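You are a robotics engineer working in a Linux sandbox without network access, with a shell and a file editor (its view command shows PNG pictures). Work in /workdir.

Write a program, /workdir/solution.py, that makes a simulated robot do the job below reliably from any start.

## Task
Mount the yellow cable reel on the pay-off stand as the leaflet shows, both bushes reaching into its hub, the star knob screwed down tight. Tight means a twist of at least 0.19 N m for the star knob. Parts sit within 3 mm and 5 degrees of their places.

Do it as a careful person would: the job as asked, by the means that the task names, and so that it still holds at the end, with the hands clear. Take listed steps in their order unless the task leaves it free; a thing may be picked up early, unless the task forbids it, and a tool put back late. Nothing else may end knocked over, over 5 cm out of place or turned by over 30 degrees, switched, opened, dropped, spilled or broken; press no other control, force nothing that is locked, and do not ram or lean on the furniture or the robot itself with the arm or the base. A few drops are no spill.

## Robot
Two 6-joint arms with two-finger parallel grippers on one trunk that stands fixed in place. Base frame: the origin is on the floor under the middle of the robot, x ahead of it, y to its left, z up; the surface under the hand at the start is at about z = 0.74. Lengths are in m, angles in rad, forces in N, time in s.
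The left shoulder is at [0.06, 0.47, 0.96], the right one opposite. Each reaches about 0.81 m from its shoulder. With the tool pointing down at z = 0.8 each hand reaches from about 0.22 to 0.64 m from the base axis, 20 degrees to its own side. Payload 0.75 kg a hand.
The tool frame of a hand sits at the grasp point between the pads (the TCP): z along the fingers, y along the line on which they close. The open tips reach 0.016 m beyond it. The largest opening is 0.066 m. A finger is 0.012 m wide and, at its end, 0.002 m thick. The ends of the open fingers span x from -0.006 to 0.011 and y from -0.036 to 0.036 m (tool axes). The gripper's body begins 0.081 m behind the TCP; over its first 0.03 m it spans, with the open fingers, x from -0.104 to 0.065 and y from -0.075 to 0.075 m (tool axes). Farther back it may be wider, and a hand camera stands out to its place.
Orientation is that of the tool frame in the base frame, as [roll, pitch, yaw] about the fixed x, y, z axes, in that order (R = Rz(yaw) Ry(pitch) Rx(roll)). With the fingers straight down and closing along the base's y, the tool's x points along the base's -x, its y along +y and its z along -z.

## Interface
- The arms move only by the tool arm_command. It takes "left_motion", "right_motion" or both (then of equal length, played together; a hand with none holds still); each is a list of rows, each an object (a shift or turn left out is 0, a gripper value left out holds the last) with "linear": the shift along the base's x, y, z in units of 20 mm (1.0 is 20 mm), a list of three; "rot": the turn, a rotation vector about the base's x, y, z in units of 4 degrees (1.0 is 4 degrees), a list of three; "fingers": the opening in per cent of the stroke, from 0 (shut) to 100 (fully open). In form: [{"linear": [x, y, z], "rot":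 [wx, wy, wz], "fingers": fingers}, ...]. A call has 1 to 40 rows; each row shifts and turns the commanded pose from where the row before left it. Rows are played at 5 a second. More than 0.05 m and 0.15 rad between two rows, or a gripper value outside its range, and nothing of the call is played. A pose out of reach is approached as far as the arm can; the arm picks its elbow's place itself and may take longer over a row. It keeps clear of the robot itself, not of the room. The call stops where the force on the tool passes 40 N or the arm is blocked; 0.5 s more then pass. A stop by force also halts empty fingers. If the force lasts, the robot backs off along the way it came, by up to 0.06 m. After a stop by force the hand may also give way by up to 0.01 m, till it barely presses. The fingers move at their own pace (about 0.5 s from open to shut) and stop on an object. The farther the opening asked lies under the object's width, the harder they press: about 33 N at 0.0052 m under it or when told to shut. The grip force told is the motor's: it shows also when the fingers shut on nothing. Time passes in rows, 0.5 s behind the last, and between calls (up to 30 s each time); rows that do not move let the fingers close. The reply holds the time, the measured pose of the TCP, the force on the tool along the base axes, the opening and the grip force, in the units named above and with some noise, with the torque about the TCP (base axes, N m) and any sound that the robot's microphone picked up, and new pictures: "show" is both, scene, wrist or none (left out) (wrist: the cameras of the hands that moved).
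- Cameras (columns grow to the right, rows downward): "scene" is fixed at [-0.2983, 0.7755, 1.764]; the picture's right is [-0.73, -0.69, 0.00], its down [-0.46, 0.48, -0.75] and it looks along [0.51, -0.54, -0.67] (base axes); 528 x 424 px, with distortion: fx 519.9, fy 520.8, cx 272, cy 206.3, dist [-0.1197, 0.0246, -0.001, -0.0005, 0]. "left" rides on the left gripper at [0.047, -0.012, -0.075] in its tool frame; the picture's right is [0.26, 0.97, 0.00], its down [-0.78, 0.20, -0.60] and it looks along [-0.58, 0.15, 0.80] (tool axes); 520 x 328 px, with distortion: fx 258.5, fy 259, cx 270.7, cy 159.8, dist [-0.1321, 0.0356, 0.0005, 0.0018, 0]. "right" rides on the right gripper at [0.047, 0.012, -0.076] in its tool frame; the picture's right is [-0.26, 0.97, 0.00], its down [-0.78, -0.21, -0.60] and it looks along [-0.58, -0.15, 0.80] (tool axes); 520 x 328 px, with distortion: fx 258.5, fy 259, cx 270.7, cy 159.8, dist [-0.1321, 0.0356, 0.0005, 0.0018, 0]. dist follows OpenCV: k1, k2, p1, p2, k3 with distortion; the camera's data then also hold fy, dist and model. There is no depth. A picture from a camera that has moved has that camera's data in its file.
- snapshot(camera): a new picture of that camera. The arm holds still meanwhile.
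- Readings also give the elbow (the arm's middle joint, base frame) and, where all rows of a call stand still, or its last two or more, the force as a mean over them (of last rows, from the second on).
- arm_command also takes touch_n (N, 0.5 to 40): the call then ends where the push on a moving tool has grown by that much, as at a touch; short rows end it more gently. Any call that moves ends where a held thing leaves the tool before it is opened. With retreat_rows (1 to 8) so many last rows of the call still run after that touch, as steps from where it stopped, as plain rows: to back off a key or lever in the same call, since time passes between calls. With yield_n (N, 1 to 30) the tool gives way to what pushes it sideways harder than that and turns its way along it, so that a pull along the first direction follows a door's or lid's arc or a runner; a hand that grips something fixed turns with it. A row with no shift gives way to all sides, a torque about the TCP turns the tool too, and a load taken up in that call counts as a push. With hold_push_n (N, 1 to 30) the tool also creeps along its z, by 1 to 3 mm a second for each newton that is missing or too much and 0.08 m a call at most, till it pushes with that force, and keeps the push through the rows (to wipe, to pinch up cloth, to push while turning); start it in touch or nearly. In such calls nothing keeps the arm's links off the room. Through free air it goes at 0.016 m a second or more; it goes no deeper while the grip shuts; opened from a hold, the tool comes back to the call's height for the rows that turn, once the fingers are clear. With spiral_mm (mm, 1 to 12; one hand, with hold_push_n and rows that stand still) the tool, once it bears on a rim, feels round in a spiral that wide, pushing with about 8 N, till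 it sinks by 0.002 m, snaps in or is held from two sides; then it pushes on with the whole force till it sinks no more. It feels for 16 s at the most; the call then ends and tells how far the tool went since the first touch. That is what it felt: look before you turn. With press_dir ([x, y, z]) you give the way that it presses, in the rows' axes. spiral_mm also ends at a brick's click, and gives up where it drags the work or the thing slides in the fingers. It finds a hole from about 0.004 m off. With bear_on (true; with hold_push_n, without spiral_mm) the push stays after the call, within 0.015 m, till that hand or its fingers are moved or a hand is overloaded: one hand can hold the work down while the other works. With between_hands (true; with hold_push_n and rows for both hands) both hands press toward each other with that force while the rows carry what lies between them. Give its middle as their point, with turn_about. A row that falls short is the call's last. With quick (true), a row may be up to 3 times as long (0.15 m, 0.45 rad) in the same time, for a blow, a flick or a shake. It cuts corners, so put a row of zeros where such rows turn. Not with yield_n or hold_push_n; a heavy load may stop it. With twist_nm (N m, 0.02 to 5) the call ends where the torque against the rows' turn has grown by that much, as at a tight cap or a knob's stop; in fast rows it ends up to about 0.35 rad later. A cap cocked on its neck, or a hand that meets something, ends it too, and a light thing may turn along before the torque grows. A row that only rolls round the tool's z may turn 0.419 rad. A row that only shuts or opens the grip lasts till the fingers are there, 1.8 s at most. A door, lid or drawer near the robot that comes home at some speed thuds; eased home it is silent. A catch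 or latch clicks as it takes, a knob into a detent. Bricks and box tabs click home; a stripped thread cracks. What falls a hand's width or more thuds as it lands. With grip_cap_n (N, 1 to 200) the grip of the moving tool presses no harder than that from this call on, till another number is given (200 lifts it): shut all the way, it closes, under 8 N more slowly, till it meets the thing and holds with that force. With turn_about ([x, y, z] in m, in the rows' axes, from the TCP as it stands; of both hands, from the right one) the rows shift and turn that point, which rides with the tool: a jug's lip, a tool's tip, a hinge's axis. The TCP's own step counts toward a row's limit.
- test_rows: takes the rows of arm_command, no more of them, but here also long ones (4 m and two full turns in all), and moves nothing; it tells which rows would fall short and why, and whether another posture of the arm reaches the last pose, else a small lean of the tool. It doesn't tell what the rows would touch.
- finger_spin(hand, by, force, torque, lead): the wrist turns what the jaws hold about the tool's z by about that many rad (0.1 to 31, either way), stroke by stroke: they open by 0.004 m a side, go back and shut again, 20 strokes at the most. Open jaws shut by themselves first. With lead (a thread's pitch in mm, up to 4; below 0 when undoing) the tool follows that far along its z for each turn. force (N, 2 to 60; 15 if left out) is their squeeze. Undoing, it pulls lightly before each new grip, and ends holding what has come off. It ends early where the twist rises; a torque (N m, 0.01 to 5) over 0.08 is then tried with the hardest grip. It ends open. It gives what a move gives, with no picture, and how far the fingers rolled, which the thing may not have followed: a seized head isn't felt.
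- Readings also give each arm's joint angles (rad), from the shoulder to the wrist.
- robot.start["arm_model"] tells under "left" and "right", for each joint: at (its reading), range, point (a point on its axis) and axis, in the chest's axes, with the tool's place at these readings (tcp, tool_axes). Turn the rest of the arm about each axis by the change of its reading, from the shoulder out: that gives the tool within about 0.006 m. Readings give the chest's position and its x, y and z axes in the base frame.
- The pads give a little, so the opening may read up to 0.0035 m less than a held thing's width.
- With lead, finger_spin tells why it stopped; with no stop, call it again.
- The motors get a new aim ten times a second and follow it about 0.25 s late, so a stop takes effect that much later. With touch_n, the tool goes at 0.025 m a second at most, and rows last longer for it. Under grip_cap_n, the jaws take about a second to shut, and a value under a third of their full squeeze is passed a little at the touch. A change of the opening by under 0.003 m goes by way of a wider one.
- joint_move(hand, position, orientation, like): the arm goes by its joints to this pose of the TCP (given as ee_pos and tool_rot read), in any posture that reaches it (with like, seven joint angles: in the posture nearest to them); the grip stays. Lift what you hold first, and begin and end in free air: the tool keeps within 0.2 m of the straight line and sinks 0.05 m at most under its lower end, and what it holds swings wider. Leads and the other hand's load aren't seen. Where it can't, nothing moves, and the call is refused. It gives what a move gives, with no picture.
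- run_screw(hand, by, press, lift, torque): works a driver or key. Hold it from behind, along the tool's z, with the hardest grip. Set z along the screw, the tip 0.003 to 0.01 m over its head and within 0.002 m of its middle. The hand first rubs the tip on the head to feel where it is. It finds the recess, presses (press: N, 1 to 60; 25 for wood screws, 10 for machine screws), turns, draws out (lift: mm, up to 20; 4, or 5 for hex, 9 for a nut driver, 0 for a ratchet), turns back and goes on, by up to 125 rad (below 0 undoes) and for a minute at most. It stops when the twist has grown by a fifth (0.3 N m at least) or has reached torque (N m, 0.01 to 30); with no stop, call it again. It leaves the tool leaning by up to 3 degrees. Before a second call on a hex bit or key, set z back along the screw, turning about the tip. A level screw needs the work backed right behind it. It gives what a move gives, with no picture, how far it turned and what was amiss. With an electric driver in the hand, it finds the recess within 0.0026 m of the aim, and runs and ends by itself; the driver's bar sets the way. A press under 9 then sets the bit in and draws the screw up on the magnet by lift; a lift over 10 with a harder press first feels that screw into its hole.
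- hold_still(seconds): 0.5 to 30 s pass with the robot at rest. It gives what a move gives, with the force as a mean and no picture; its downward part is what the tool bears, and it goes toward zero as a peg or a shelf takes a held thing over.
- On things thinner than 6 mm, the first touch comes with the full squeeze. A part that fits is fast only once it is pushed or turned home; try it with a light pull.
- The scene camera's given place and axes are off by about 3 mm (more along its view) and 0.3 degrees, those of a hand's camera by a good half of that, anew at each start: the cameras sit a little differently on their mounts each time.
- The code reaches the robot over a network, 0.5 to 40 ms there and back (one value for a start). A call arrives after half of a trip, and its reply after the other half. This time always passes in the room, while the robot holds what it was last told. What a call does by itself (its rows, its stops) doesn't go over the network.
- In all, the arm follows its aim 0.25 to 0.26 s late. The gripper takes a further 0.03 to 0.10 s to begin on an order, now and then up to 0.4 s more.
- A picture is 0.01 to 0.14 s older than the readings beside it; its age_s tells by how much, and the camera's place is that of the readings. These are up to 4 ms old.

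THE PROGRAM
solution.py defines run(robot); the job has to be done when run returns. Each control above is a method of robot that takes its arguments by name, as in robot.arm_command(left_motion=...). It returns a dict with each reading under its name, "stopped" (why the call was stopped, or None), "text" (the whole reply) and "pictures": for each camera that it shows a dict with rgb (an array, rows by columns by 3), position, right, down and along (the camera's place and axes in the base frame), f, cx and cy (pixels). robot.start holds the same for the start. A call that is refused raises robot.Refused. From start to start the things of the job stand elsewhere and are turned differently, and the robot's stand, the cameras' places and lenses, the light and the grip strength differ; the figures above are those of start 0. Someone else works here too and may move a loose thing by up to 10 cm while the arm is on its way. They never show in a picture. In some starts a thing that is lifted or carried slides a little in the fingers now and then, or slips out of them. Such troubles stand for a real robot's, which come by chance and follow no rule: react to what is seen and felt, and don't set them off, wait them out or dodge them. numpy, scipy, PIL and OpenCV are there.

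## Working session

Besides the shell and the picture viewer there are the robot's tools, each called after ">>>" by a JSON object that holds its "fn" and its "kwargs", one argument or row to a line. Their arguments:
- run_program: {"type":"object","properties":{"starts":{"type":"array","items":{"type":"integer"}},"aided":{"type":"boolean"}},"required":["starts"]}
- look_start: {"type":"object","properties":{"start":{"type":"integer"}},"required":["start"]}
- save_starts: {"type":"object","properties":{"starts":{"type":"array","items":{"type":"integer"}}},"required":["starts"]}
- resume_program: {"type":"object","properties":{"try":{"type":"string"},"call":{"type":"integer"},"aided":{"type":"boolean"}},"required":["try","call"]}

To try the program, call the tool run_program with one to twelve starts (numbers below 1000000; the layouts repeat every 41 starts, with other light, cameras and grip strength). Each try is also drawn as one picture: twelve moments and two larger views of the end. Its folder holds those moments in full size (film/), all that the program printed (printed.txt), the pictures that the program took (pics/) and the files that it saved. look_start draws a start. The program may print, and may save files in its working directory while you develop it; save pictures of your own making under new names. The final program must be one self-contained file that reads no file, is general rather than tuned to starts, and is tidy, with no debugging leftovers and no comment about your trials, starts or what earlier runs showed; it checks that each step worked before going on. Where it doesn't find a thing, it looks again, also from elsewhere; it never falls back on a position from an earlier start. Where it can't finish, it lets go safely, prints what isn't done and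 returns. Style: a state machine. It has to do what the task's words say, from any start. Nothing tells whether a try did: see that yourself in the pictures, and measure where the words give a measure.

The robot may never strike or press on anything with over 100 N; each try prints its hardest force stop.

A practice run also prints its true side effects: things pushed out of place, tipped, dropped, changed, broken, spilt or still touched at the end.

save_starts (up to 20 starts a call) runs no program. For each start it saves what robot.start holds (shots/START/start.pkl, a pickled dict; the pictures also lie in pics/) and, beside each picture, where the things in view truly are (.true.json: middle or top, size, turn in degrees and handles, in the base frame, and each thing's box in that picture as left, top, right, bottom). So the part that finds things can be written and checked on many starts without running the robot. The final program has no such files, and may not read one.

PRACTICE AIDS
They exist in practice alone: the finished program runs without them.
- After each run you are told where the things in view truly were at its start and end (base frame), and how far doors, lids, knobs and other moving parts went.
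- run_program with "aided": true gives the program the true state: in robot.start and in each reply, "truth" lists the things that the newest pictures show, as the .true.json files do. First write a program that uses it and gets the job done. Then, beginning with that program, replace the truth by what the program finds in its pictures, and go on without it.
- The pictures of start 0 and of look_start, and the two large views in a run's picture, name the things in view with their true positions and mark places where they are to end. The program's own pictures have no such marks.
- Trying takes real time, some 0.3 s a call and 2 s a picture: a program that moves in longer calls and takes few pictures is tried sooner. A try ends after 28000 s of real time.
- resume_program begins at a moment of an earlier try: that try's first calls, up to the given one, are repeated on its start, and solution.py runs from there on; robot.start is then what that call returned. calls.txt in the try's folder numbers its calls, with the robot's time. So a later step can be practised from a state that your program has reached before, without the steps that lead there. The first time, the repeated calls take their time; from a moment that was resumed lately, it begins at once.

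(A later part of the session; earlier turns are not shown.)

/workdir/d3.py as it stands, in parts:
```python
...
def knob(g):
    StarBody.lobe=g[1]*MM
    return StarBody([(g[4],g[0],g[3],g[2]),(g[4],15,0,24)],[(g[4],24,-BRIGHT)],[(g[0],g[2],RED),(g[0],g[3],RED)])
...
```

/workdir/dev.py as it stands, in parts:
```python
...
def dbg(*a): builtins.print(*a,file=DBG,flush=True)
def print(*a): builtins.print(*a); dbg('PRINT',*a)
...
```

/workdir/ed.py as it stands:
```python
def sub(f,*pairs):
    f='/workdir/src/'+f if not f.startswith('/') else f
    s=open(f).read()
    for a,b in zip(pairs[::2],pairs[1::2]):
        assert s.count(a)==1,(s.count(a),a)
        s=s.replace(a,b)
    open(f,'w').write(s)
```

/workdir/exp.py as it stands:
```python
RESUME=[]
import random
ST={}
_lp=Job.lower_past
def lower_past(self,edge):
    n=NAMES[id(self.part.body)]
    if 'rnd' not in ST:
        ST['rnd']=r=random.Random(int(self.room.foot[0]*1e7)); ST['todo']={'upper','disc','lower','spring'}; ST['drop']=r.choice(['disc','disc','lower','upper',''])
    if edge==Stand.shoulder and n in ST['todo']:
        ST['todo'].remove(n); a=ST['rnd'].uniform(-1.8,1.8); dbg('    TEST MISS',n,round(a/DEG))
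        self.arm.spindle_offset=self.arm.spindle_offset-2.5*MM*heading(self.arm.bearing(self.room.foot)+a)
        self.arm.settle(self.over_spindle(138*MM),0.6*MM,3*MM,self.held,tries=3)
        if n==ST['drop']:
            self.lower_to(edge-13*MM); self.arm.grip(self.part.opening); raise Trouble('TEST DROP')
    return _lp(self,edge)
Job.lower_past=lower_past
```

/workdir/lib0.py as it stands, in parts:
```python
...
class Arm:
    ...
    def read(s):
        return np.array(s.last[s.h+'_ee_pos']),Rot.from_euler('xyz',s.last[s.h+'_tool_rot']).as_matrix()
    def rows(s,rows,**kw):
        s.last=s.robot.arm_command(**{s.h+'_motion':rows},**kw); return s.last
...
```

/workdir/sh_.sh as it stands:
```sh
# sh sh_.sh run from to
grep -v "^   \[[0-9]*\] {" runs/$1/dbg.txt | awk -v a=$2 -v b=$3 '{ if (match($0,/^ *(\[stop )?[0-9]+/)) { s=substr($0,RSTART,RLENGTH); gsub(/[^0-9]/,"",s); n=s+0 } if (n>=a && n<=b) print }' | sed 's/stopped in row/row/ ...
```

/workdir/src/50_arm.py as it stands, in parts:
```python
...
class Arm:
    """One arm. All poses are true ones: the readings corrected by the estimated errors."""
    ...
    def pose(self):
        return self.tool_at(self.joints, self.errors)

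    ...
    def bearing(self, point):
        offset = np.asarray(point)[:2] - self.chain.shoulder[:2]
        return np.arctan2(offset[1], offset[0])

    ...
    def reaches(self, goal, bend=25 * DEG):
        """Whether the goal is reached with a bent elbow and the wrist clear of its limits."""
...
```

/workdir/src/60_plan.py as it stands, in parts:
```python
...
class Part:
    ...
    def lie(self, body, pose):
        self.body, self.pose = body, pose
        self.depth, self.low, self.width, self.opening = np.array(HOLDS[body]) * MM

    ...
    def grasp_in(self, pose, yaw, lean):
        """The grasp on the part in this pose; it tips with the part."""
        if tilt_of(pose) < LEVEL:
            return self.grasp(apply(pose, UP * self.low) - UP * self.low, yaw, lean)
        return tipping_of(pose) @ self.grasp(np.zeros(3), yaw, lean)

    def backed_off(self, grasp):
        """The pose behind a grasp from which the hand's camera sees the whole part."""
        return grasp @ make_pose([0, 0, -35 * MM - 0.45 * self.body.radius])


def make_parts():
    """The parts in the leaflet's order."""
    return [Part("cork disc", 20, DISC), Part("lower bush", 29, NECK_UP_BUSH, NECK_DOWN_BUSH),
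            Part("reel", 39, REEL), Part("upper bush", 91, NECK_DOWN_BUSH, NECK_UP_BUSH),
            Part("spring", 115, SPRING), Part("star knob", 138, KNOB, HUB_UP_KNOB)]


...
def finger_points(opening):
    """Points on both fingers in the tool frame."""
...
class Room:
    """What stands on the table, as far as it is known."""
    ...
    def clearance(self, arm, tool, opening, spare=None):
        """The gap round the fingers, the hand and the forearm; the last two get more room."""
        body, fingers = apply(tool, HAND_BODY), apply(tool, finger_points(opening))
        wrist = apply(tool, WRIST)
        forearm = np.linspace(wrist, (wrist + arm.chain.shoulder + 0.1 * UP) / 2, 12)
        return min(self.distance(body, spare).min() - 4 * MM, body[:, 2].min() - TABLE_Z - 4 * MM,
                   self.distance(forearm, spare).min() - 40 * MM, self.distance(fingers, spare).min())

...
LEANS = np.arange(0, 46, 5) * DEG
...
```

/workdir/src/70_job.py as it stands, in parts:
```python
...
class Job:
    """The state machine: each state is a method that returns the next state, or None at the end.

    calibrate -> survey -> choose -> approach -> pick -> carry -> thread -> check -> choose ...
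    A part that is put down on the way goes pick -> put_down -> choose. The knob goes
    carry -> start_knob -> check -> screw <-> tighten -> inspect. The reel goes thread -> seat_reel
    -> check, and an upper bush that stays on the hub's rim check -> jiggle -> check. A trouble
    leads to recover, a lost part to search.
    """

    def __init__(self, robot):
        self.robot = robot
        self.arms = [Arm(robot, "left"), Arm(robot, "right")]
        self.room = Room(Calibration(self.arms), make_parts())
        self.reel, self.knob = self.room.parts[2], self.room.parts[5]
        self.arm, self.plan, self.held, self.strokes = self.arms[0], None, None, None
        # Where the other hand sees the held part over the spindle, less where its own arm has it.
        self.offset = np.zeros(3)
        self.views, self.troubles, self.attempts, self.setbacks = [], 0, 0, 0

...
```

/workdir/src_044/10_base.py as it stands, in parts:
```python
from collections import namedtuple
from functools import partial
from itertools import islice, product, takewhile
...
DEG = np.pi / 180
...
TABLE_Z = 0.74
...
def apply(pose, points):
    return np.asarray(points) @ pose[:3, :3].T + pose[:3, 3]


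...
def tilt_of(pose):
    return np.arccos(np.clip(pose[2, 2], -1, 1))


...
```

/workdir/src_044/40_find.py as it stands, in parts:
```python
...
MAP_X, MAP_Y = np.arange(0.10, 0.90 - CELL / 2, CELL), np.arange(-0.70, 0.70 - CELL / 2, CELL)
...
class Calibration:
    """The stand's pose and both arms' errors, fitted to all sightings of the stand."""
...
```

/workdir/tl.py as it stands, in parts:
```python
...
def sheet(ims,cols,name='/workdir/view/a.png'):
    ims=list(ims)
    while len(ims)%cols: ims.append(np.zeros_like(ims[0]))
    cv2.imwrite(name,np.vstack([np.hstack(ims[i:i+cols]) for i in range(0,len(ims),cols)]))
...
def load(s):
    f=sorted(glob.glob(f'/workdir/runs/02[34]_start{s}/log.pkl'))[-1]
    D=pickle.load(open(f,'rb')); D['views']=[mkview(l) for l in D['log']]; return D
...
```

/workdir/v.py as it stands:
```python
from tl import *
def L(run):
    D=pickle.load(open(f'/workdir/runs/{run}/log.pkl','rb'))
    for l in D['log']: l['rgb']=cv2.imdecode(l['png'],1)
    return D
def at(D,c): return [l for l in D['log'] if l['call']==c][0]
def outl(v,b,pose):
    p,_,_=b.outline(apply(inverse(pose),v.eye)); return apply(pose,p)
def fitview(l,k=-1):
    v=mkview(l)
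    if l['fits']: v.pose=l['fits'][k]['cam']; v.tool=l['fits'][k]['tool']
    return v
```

```bash
cd /workdir && cat > d9.py <<'E'
from v import *
run,call=sys.argv[1],int(sys.argv[2])
D=pickle.load(open(f'runs/{run}/log.pkl','rb')); c=D['check'][call,'choose']
class Rb: start=D['start']
arms=[Arm(Rb,h) for h in('left','right')]
for a,d in zip(arms,c['arms']): a.errors=d['errors']
cal=Calibration(arms); cal.stand=c['stand']; room=Room(cal,make_parts()); room.leaflet=c['leaflet']; room.table_top=np.unpackbits(c['top']).reshape(len(MAP_X),-1)>0
for p,(q,m),f in zip(room.parts,c['parts'],c['flipped']): p.lie(p.bodies[int(f)],q); p.mounted=m
part=next(p for p in room.parts if not p.mounted); print(part.name,part.pose.round(3),room.foot)
arm=arms[1]; rows=[]
for lean in np.r_[LEANS,-LEANS[1:]]:
  for turn in np.arange(-180,180,10)*DEG:
    tool=part.grasp_in(part.pose,arm.bearing(part.pose[:3,3])+turn,lean)
    slant,roll=np.pi-tilt_of(tool),np.arcsin(min(abs(tool[2,1]),1))
    if slant>75*DEG or roll>35*DEG: continue
    low=apply(tool,finger_points(part.opening))[:,2].min()-TABLE_Z
    gap=[room.clearance(arm,s,part.opening,part) for s in(tool,part.backed_off(tool))]
    rows.append((min(gap),round(lean/DEG),round(turn/DEG),round(slant/DEG),round(roll/DEG),round(low*1e3,1),np.round(np.array(gap)*1e3,1),arm.reaches(tool)))
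for r in sorted(rows,key=lambda r:-r[0])[:25]: print(r[1:])
E
python d9.py 044_start134 207
```

```text
upper bush [[ 0.945 -0.161  0.284  0.426]
 [-0.092  0.703  0.705 -0.061]
 [-0.313 -0.693  0.65   0.751]
 [ 0.     0.     0.     1.   ]] [0.39884142 0.07444066 0.74      ]
(45, 50, 22, 22, np.float64(4.2), array([10.6, 23.8]), False)
(45, 60, 30, 29, np.float64(0.4), array([ 7.8, 31.5]), False)
(45, 40, 15, 15, np.float64(8.1), array([ 3.4, 16. ]), False)
(40, 50, 23, 22, np.float64(3.9), array([ 1.1, 17.3]), False)
(40, 60, 29, 29, np.float64(0.6), array([-1.9, 24.9]), False)
(40, 40, 17, 15, np.float64(7.7), array([-2. ,  9.8]), False)
(45, 30, 9, 8, np.float64(12.4), array([-4.6,  8.5]), np.False_)
(35, 40, 20, 15, np.float64(7.4), array([-7.9,  3.8]), False)
(35, 50, 25, 22, np.float64(3.6), array([-7.9, 11. ]), False)
(35, 60, 30, 29, np.float64(0.2), array([-8.6, 17.3]), False)
(-45, -120, 30, 29, np.float64(0.4), array([-9.4, 28.9]), False)
(40, 30, 12, 8, np.float64(12.1), array([-9.9,  2.4]), False)
(-45, -130, 22, 22, np.float64(4.2), array([-11.2,  21.7]), False)
(45, 20, 4, 0, np.float64(17.0), array([-12.6,   1. ]), np.True_)
(-45, -140, 15, 15, np.float64(8.1), array([-13.4,  13.8]), np.False_)
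(-40, -120, 29, 29, np.float64(0.6), array([-14.1,  20. ]), False)
(35, 30, 16, 8, np.float64(11.8), array([-14.9,  -3.3]), False)
(-45, -150, 9, 8, np.float64(12.4), array([-15.9,   6.3]), np.True_)
(30, 60, 31, 29, np.float64(-0.1), array([-15.9,   9.8]), False)
(30, 50, 27, 22, np.float64(3.3), array([-16.1,   3.7]), False)
(-40, -130, 23, 22, np.float64(3.9), array([-16.5,  15.1]), False)
(30, 40, 23, 15, np.float64(7.1), array([-17.7,  -1.9]), False)
(40, 20, 9, 0, np.float64(16.7), array([-17.8,  -4.9]), np.False_)
(-45, -160, 4, 0, np.float64(17.0), array([-18.6,  -1.2]), np.True_)
(-40, -140, 17, 15, np.float64(7.7), array([-19.1,   7.6]), False)
```

```bash
cd /workdir && cat > /tmp/e.py <<'E'
import sys; sys.path.insert(0,'/workdir')
from ed import sub
sub('10_base.py','from collections import namedtuple\n','''"""Mount the cable reel on its pay-off stand and screw the star knob tight.

The leaflet's order on the spindle, from below: cork disc, bush with its neck up, reel, bush with
its neck down, spring, star knob. Things are found in the hands' pictures by their colours and then
measured by fitting their outlines; pictures of the stand also calibrate both arms. One hand carries
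each part onto the spindle while the other watches from the side. Job is the state machine.
"""
from collections import namedtuple
''')
s=open('/workdir/src/70_job.py').read()
a=s.index('    calibrate -> survey'); b=s.index('    """\n\n    def __init__(self, robot)')
s=s[:a]+'''    at first        calibrate -> survey -> choose
    each part       choose -> approach -> pick -> carry -> thread -> check -> choose
    a new grip      pick -> put_down -> choose, or search if the part was tipped over
    the reel        thread -> seat_reel -> check
    the upper bush  check -> jiggle -> check, if it stays on the rim of the hub
    the star knob   carry -> start_knob <-> try_knob -> screw <-> tighten -> inspect
    a trouble       recover -> on with the held part, or check, or search -> choose; at last give_up
'''+s[b:]
open('/workdir/src/70_job.py','w').write(s)
E
python /tmp/e.py; cat > lint.py <<'E'
import ast,re,sys,collections
s=open(sys.argv[1]).read(); t=ast.parse(s); words=collections.Counter()
for n in ast.walk(t):
    if isinstance(n,ast.Name) and isinstance(n.ctx,ast.Load): words[n.id]+=1
    if isinstance(n,ast.Attribute) and isinstance(n.ctx,ast.Load): words[n.attr]+=1
    if isinstance(n,ast.keyword): words['kw:'+str(n.arg)]+=1
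for n in ast.walk(t):
    names=[]
    if isinstance(n,(ast.FunctionDef,ast.ClassDef)): names=[n.name]
    if isinstance(n,ast.Name) and isinstance(n.ctx,ast.Store): names=[n.id]
    if isinstance(n,ast.Attribute) and isinstance(n.ctx,ast.Store): names=[n.attr]
    if isinstance(n,ast.alias): names=[n.asname or n.name]
    for x in names:
        if not words[x] and x not in('_','__init__','run'): print('unused',x,getattr(n,'lineno',''))
    if isinstance(n,ast.FunctionDef):
        used={m.id for m in ast.walk(n) if isinstance(m,ast.Name) and isinstance(m.ctx,ast.Load)}
        for a in [a.arg for a in n.args.args]+[m.id for m in ast.walk(n) if isinstance(m,ast.Name) and isinstance(m.ctx,ast.Store)]:
            if a not in used and a not in('self','_'): print('unused local',n.name,a)
for i,l in enumerate(s.split('\n')):
    if len(l)>120: print('long',i+1,len(l))
E
cat src/[1-7]*.py > /tmp/final.py; python lint.py /tmp/final.py; wc -l /tmp/final.py; echo 'RESUME=[]' > exp.py; sh build.sh; python -c "import solution"; export MALLOC_TRIM_THRESHOLD_=1000000000 MALLOC_MMAP_THRESHOLD_=1000000000; time python sv.py old 039 2>&1 | tail -15 | cut -c1-200
```

```text
unused local outline eye
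2087 /tmp/final.py
16 di7 lo8 re8 up10 sp6 kn10 leaf True
17 di7 lo9 re5 up8 sp7 kn6 leaf True
18 di13 lo10 re8 up12 sp10 kn10 leaf True
039_start41 di8 lo8 re9 up7 sp9 kn7 leaf True
039_start45 di4 lo5 re1 up4 sp5 kn4 leaf True
039_start46 di4 lo1 re5 up3 sp4 kn4 leaf True
039_start48 di2 lo3 re4 up2 sp3 kn2 leaf True
039_start49 di1 lo2 re3 up2 sp1 kn2 leaf True
039_start50 di2 lo3 re3 up2 sp3 kn3 leaf True
039_start52 di5 lo3 re3 up4 sp5 kn7 leaf True
039_start53 di2 lo2 re2 up3 sp2 kn2 leaf True
039_start54 di? lo? re? up? sp? kn? leaf True
039_start55 di? lo? re? up? sp? kn? leaf True
039_start56 di? lo? re? up? sp? kn? leaf True
039_start58 di5 lo5 re4 up8 sp6 kn5 leaf True
real	3m31.621s
user	3m45.050s
sys	0m7.437s
```

>>> {"fn": "run_program", "kwargs": {
  "starts": [206,207,208,211,213,215,223,224,230,227,231,25],
  "aided": true
}}

```text
start 206: the program ran to its end; ended at 699 s after 362 calls; force stops 0; side effects: none; picture: runs/046_start206/film.png
truly, at the start (base frame, m): cork brake disc middle [0.256, 0.037, 0.744], turned 36.0 degrees; flanged bush middle [0.284, -0.071, 0.752], turned 36.0 degrees; yellow cable reel middle [0.486, 0.261, 0.773], turned 86.0 degrees; flanged bush middle [0.404, -0.152, 0.752], turned -67.0 degrees; brake spring middle [0.468, -0.253, 0.751], turned 113.0 degrees; star knob middle [0.363, -0.069, 0.752], turned 82.0 degrees
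truly, at the end (base frame, m): yellow cable reel middle [0.397, 0.07, 0.812], turned 62.0 degrees; flanged bush middle [0.397, 0.07, 0.843], turned -23.0 degrees; brake spring middle [0.397, 0.07, 0.866], turned 113.0 degrees; star knob middle [0.397, 0.07, 0.89], turned 43.0 degrees; orbit crank middle [0.377, -0.815, 0.753], turned -90.0 degrees
The cork disc is mounted.
Trouble: the left arm was stopped: stopped in row 1 (left hand): the held thing left the tool; the commanded pose is now the measured one.
The lower bush is mounted.
Trouble: the left arm was stopped: stopped in row 7 (left hand): the held thing left the tool; the commanded pose is now the measured one.
The reel is mounted.
The upper bush is stuck above its seat.
The upper bush is mounted.
The spring is mounted.
The star knob is turned down with a twist of 0.76 N m.
The reel is mounted and the star knob is tight.

start 207: the program ran to its end; ended at 610 s after 316 calls; force stops 0; side effects: none; picture: runs/046_start207/film.png
truly, at the start (base frame, m): cork brake disc middle [0.333, -0.039, 0.744], turned 22.0 degrees; flanged bush middle [0.34, -0.233, 0.752], turned -87.0 degrees; yellow cable reel middle [0.552, 0.244, 0.773], turned 0.0 degrees; flanged bush middle [0.557, -0.161, 0.752], turned -117.0 degrees; brake spring middle [0.354, -0.124, 0.751], turned 96.0 degrees; star knob middle [0.608, -0.262, 0.752], turned -94.0 degrees
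truly, at the end (base frame, m): yellow cable reel middle [0.497, -0.03, 0.812], turned 6.0 degrees; flanged bush middle [0.497, -0.03, 0.843], turned -144.0 degrees; brake spring middle [0.497, -0.029, 0.866], turned 120.0 degrees; star knob middle [0.497, -0.03, 0.89], turned -60.0 degrees
The cork disc is mounted.
The lower bush is mounted.
The reel is mounted.
The upper bush is mounted.
The spring is mounted.
The star knob is turned down with a twist of 0.66 N m.
The reel is mounted and the star knob is tight.

start 208: the program ran to its end; ended at 651 s after 368 calls; force stops 0; side effects: none; picture: runs/046_start208/film.png
truly, at the start (base frame, m): cork brake disc middle [0.406, -0.222, 0.744], turned -68.0 degrees; flanged bush middle [0.46, -0.483, 0.752], turned 21.0 degrees; yellow cable reel middle [0.525, 0.138, 0.773], turned 2.0 degrees; flanged bush middle [0.54, -0.219, 0.752], turned -73.0 degrees; brake spring middle [0.401, -0.367, 0.751], turned 80.0 degrees; star knob middle [0.606, -0.439, 0.752], turned 52.0 degrees
truly, at the end (base frame, m): yellow cable reel middle [0.546, -0.079, 0.812], turned -62.0 degrees; flanged bush middle [0.547, -0.08, 0.843], turned -97.0 degrees; brake spring middle [0.546, -0.08, 0.866], turned 71.0 degrees; star knob middle [0.547, -0.08, 0.89], turned 114.0 degrees
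The cork disc is mounted.
The lower bush is mounted.
The reel is mounted.
The upper bush is mounted.
The spring is mounted.
The star knob is turned down with a twist of 1.01 N m.
The reel is mounted and the star knob is tight.

start 211: the program ran to its end; ended at 765 s after 420 calls; force stops 0; side effects: none; picture: runs/046_start211/film.png
truly, at the start (base frame, m): cork brake disc middle [0.362, -0.332, 0.744], turned -23.0 degrees; flanged bush middle [0.626, -0.288, 0.752], turned 55.0 degrees; yellow cable reel middle [0.46, 0.375, 0.773], turned 65.0 degrees; flanged bush middle [0.365, -0.124, 0.752], turned -112.0 degrees; brake spring middle [0.535, -0.243, 0.751], turned -130.0 degrees; star knob middle [0.604, -0.074, 0.752], turned -120.0 degrees
truly, at the end (base frame, m): yellow cable reel middle [0.497, 0.07, 0.812], turned 56.0 degrees; flanged bush middle [0.497, 0.07, 0.843], turned -98.0 degrees; brake spring middle [0.497, 0.07, 0.866], turned -72.0 degrees; star knob middle [0.497, 0.07, 0.89], turned -27.0 degrees
The cork disc is mounted.
The lower bush is mounted.
The reel is mounted.
The upper bush is mounted.
The spring is mounted.
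The star knob is turned down with a twist of 0.86 N m.
The reel is mounted and the star knob is tight.

start 213: the program ran to its end; ended at 674 s after 370 calls; force stops 0; side effects: none; picture: runs/046_start213/film.png
truly, at the start (base frame, m): cork brake disc middle [0.357, 0.015, 0.744], turned 134.0 degrees; flanged bush middle [0.462, -0.239, 0.752], turned 53.0 degrees; yellow cable reel middle [0.471, 0.325, 0.773], turned 17.0 degrees; flanged bush middle [0.416, -0.1, 0.752], turned -76.0 degrees; brake spring middle [0.326, 0.121, 0.751], turned 134.0 degrees; star knob middle [0.555, -0.215, 0.752], turned -21.0 degrees
truly, at the end (base frame, m): yellow cable reel middle [0.497, 0.121, 0.812], turned -2.0 degrees; flanged bush middle [0.497, 0.12, 0.843], turned -33.0 degrees; brake spring middle [0.497, 0.12, 0.866], turned 142.0 degrees; star knob middle [0.497, 0.12, 0.89], turned 36.0 degrees; orbit crank middle [0.477, -0.765, 0.753], turned -90.0 degrees
The cork disc is mounted.
The lower bush is mounted.
The reel is mounted.
The upper bush is mounted.
The spring is mounted.
The star knob is turned down with a twist of 0.88 N m.
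The reel is mounted and the star knob is tight.

start 215: the program ran to its end; ended at 1954 s after 1053 calls; force stops 0; side effects: none; picture: runs/046_start215/film.png
truly, at the start (base frame, m): cork brake disc middle [0.466, -0.239, 0.744], turned -7.0 degrees; flanged bush middle [0.337, -0.29, 0.752], turned -123.0 degrees; yellow cable reel middle [0.476, 0.315, 0.773], turned 90.0 degrees; flanged bush middle [0.538, -0.099, 0.752], turned -101.0 degrees; brake spring middle [0.303, -0.164, 0.751], turned -86.0 degrees; star knob middle [0.392, -0.086, 0.752], turned -171.0 degrees
truly, at the end (base frame, m): yellow cable reel middle [0.497, 0.069, 0.812], turned 76.0 degrees; brake spring middle [0.303, -0.164, 0.751], turned -86.0 degrees; star knob middle [0.392, -0.086, 0.752], turned -171.0 degrees
The cork disc is mounted.
The lower bush is mounted.
The reel is not on the spindle.
Trouble: no hand can take the reel where it lies.
The reel is not on the spindle.
Trouble: no hand can take the reel where it lies.
The reel is not on the spindle.
Trouble: no hand can take the reel where it lies.
The reel is not on the spindle.
Trouble: the fingers do not get down to the reel.
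The reel is not on the spindle.
Trouble: no hand can take the reel where it lies.
Trouble: no hand can take the reel where it lies.
Trouble: the reel is not where it was.
The reel is not on the spindle.
Trouble: no hand can take the reel where it lies.
Trouble: the reel is not where it was.
The reel is not on the spindle.
Trouble: the reel is not where it was.
The reel is not on the spindle.
Trouble: the reel is not where it was.
The reel is not on the spindle.
Trouble: no hand can take the reel where it lies.
Trouble: no hand can take the reel where it lies.
Trouble: the reel is not where it was.
The reel is not on the spindle.
Trouble: no hand can take the reel where it lies.
Not done: reel, upper bush, spring, star knob.

start 223: the program ran to its end; ended at 701 s after 408 calls; force stops 0; side effects: none; picture: runs/046_start223/film.png
truly, at the start (base frame, m): cork brake disc middle [0.416, -0.476, 0.744], turned 138.0 degrees; flanged bush middle [0.555, -0.206, 0.752], turned -130.0 degrees; yellow cable reel middle [0.458, 0.17, 0.773], turned 95.0 degrees; flanged bush middle [0.552, -0.325, 0.752], turned -68.0 degrees; brake spring middle [0.338, -0.372, 0.751], turned 132.0 degrees; star knob middle [0.354, -0.09, 0.752], turned 151.0 degrees
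truly, at the end (base frame, m): yellow cable reel middle [0.497, -0.08, 0.812], turned 54.0 degrees; flanged bush middle [0.497, -0.08, 0.843], turned -41.0 degrees; brake spring middle [0.497, -0.08, 0.866], turned 104.0 degrees; star knob middle [0.497, -0.08, 0.89], turned 146.0 degrees
The cork disc is mounted.
The lower bush is mounted.
The reel is mounted.
The upper bush is stuck above its seat.
The upper bush is mounted.
Trouble: the spring is not in the fingers.
The spring is mounted.
The star knob is turned down with a twist of 0.80 N m.
The reel is mounted and the star knob is tight.

start 224: the program ran to its end; ended at 594 s after 321 calls; force stops 0; side effects: none; picture: runs/046_start224/film.png
truly, at the start (base frame, m): cork brake disc middle [0.436, -0.216, 0.744], turned 43.0 degrees; flanged bush middle [0.316, -0.385, 0.752], turned 169.0 degrees; yellow cable reel middle [0.359, 0.227, 0.773], turned 93.0 degrees; flanged bush middle [0.283, -0.197, 0.752], turned -67.0 degrees; brake spring middle [0.381, -0.132, 0.751], turned 138.0 degrees; star knob middle [0.255, -0.085, 0.752], turned 126.0 degrees; pay-off leaflet middle [0.609, -0.036, 0.873], turned -93.0 degrees
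truly, at the end (base frame, m): yellow cable reel middle [0.398, 0.019, 0.812], turned 78.0 degrees; flanged bush middle [0.397, 0.02, 0.843], turned -105.0 degrees; brake spring middle [0.397, 0.02, 0.866], turned 147.0 degrees; star knob middle [0.397, 0.02, 0.89], turned 40.0 degrees
The cork disc is mounted.
The lower bush is mounted.
The reel is mounted.
The upper bush is stuck above its seat.
The upper bush is mounted.
The spring is mounted.
The star knob is turned down with a twist of 0.64 N m.
The reel is mounted and the star knob is tight.

start 230: the program ran to its end; ended at 681 s after 351 calls; force stops 0; side effects: none; picture: runs/046_start230/film.png
truly, at the start (base frame, m): 
truly, at the end (base frame, m): yellow cable reel middle [0.547, -0.03, 0.812], turned -115.0 degrees; flanged bush middle [0.547, -0.03, 0.843], turned -127.0 degrees; brake spring middle [0.547, -0.03, 0.866], turned 167.0 degrees; star knob middle [0.547, -0.03, 0.89], turned 117.0 degrees
The cork disc is mounted.
The lower bush is mounted.
The reel is mounted.
The upper bush is mounted.
Trouble: the spring is not where it was.
The spring is mounted.
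The star knob is turned down with a twist of 0.98 N m.
The reel is mounted and the star knob is tight.

start 227: the program ran to its end; ended at 806 s after 458 calls; force stops 0; side effects: none; picture: runs/046_start227/film.png
truly, at the start (base frame, m): cork brake disc middle [0.596, -0.263, 0.744], turned 16.0 degrees; flanged bush middle [0.424, -0.287, 0.752], turned 120.0 degrees; yellow cable reel middle [0.544, 0.266, 0.773], turned 150.0 degrees; flanged bush middle [0.599, -0.132, 0.752], turned -102.0 degrees; brake spring middle [0.426, -0.195, 0.751], turned -109.0 degrees; star knob middle [0.406, 0.035, 0.752], turned -154.0 degrees
truly, at the end (base frame, m): yellow cable reel middle [0.546, 0.07, 0.812], turned 163.0 degrees; flanged bush middle [0.547, 0.07, 0.843], turned -78.0 degrees; brake spring middle [0.547, 0.07, 0.866], turned -84.0 degrees; star knob middle [0.547, 0.07, 0.89], turned -175.0 degrees
Trouble: the cork disc is not where it was.
The cork disc is mounted.
The lower bush is mounted.
The reel is mounted.
The upper bush is mounted.
The spring is mounted.
The star knob is turned down with a twist of 0.66 N m.
The reel is mounted and the star knob is tight.

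start 231: the program ran to its end; ended at 637 s after 339 calls; force stops 0; side effects: none; picture: runs/046_start231/film.png
truly, at the start (base frame, m): cork brake disc middle [0.26, -0.276, 0.744], turned 152.0 degrees; flanged bush middle [0.224, -0.095, 0.752], turned 27.0 degrees; yellow cable reel middle [0.465, 0.246, 0.773], turned 41.0 degrees; flanged bush middle [0.369, -0.166, 0.752], turned -124.0 degrees; brake spring middle [0.338, -0.271, 0.751], turned 126.0 degrees; star knob middle [0.476, -0.115, 0.752], turned -155.0 degrees; pay-off leaflet middle [0.712, -0.005, 0.873], turned -93.0 degrees
truly, at the end (base frame, m): yellow cable reel middle [0.397, 0.02, 0.812], turned 17.0 degrees; flanged bush middle [0.397, 0.02, 0.843], turned -79.0 degrees; brake spring middle [0.398, 0.02, 0.866], turned -173.0 degrees; star knob middle [0.397, 0.02, 0.89], turned -169.0 degrees
The cork disc is mounted.
The lower bush is mounted.
The reel is mounted.
The upper bush is mounted.
The spring is mounted.
The star knob is turned down with a twist of 0.66 N m.
The reel is mounted and the star knob is tight.

start 25: the program ran to its end; ended at 316 s after 184 calls; force stops 0; side effects: none; picture: runs/046_start25/film.png
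truly, at the start (base frame, m): 
truly, at the end (base frame, m): 
The cork disc is mounted.
The lower bush is nowhere to be seen.
Not done: lower bush, reel, upper bush, spring, star knob.
```

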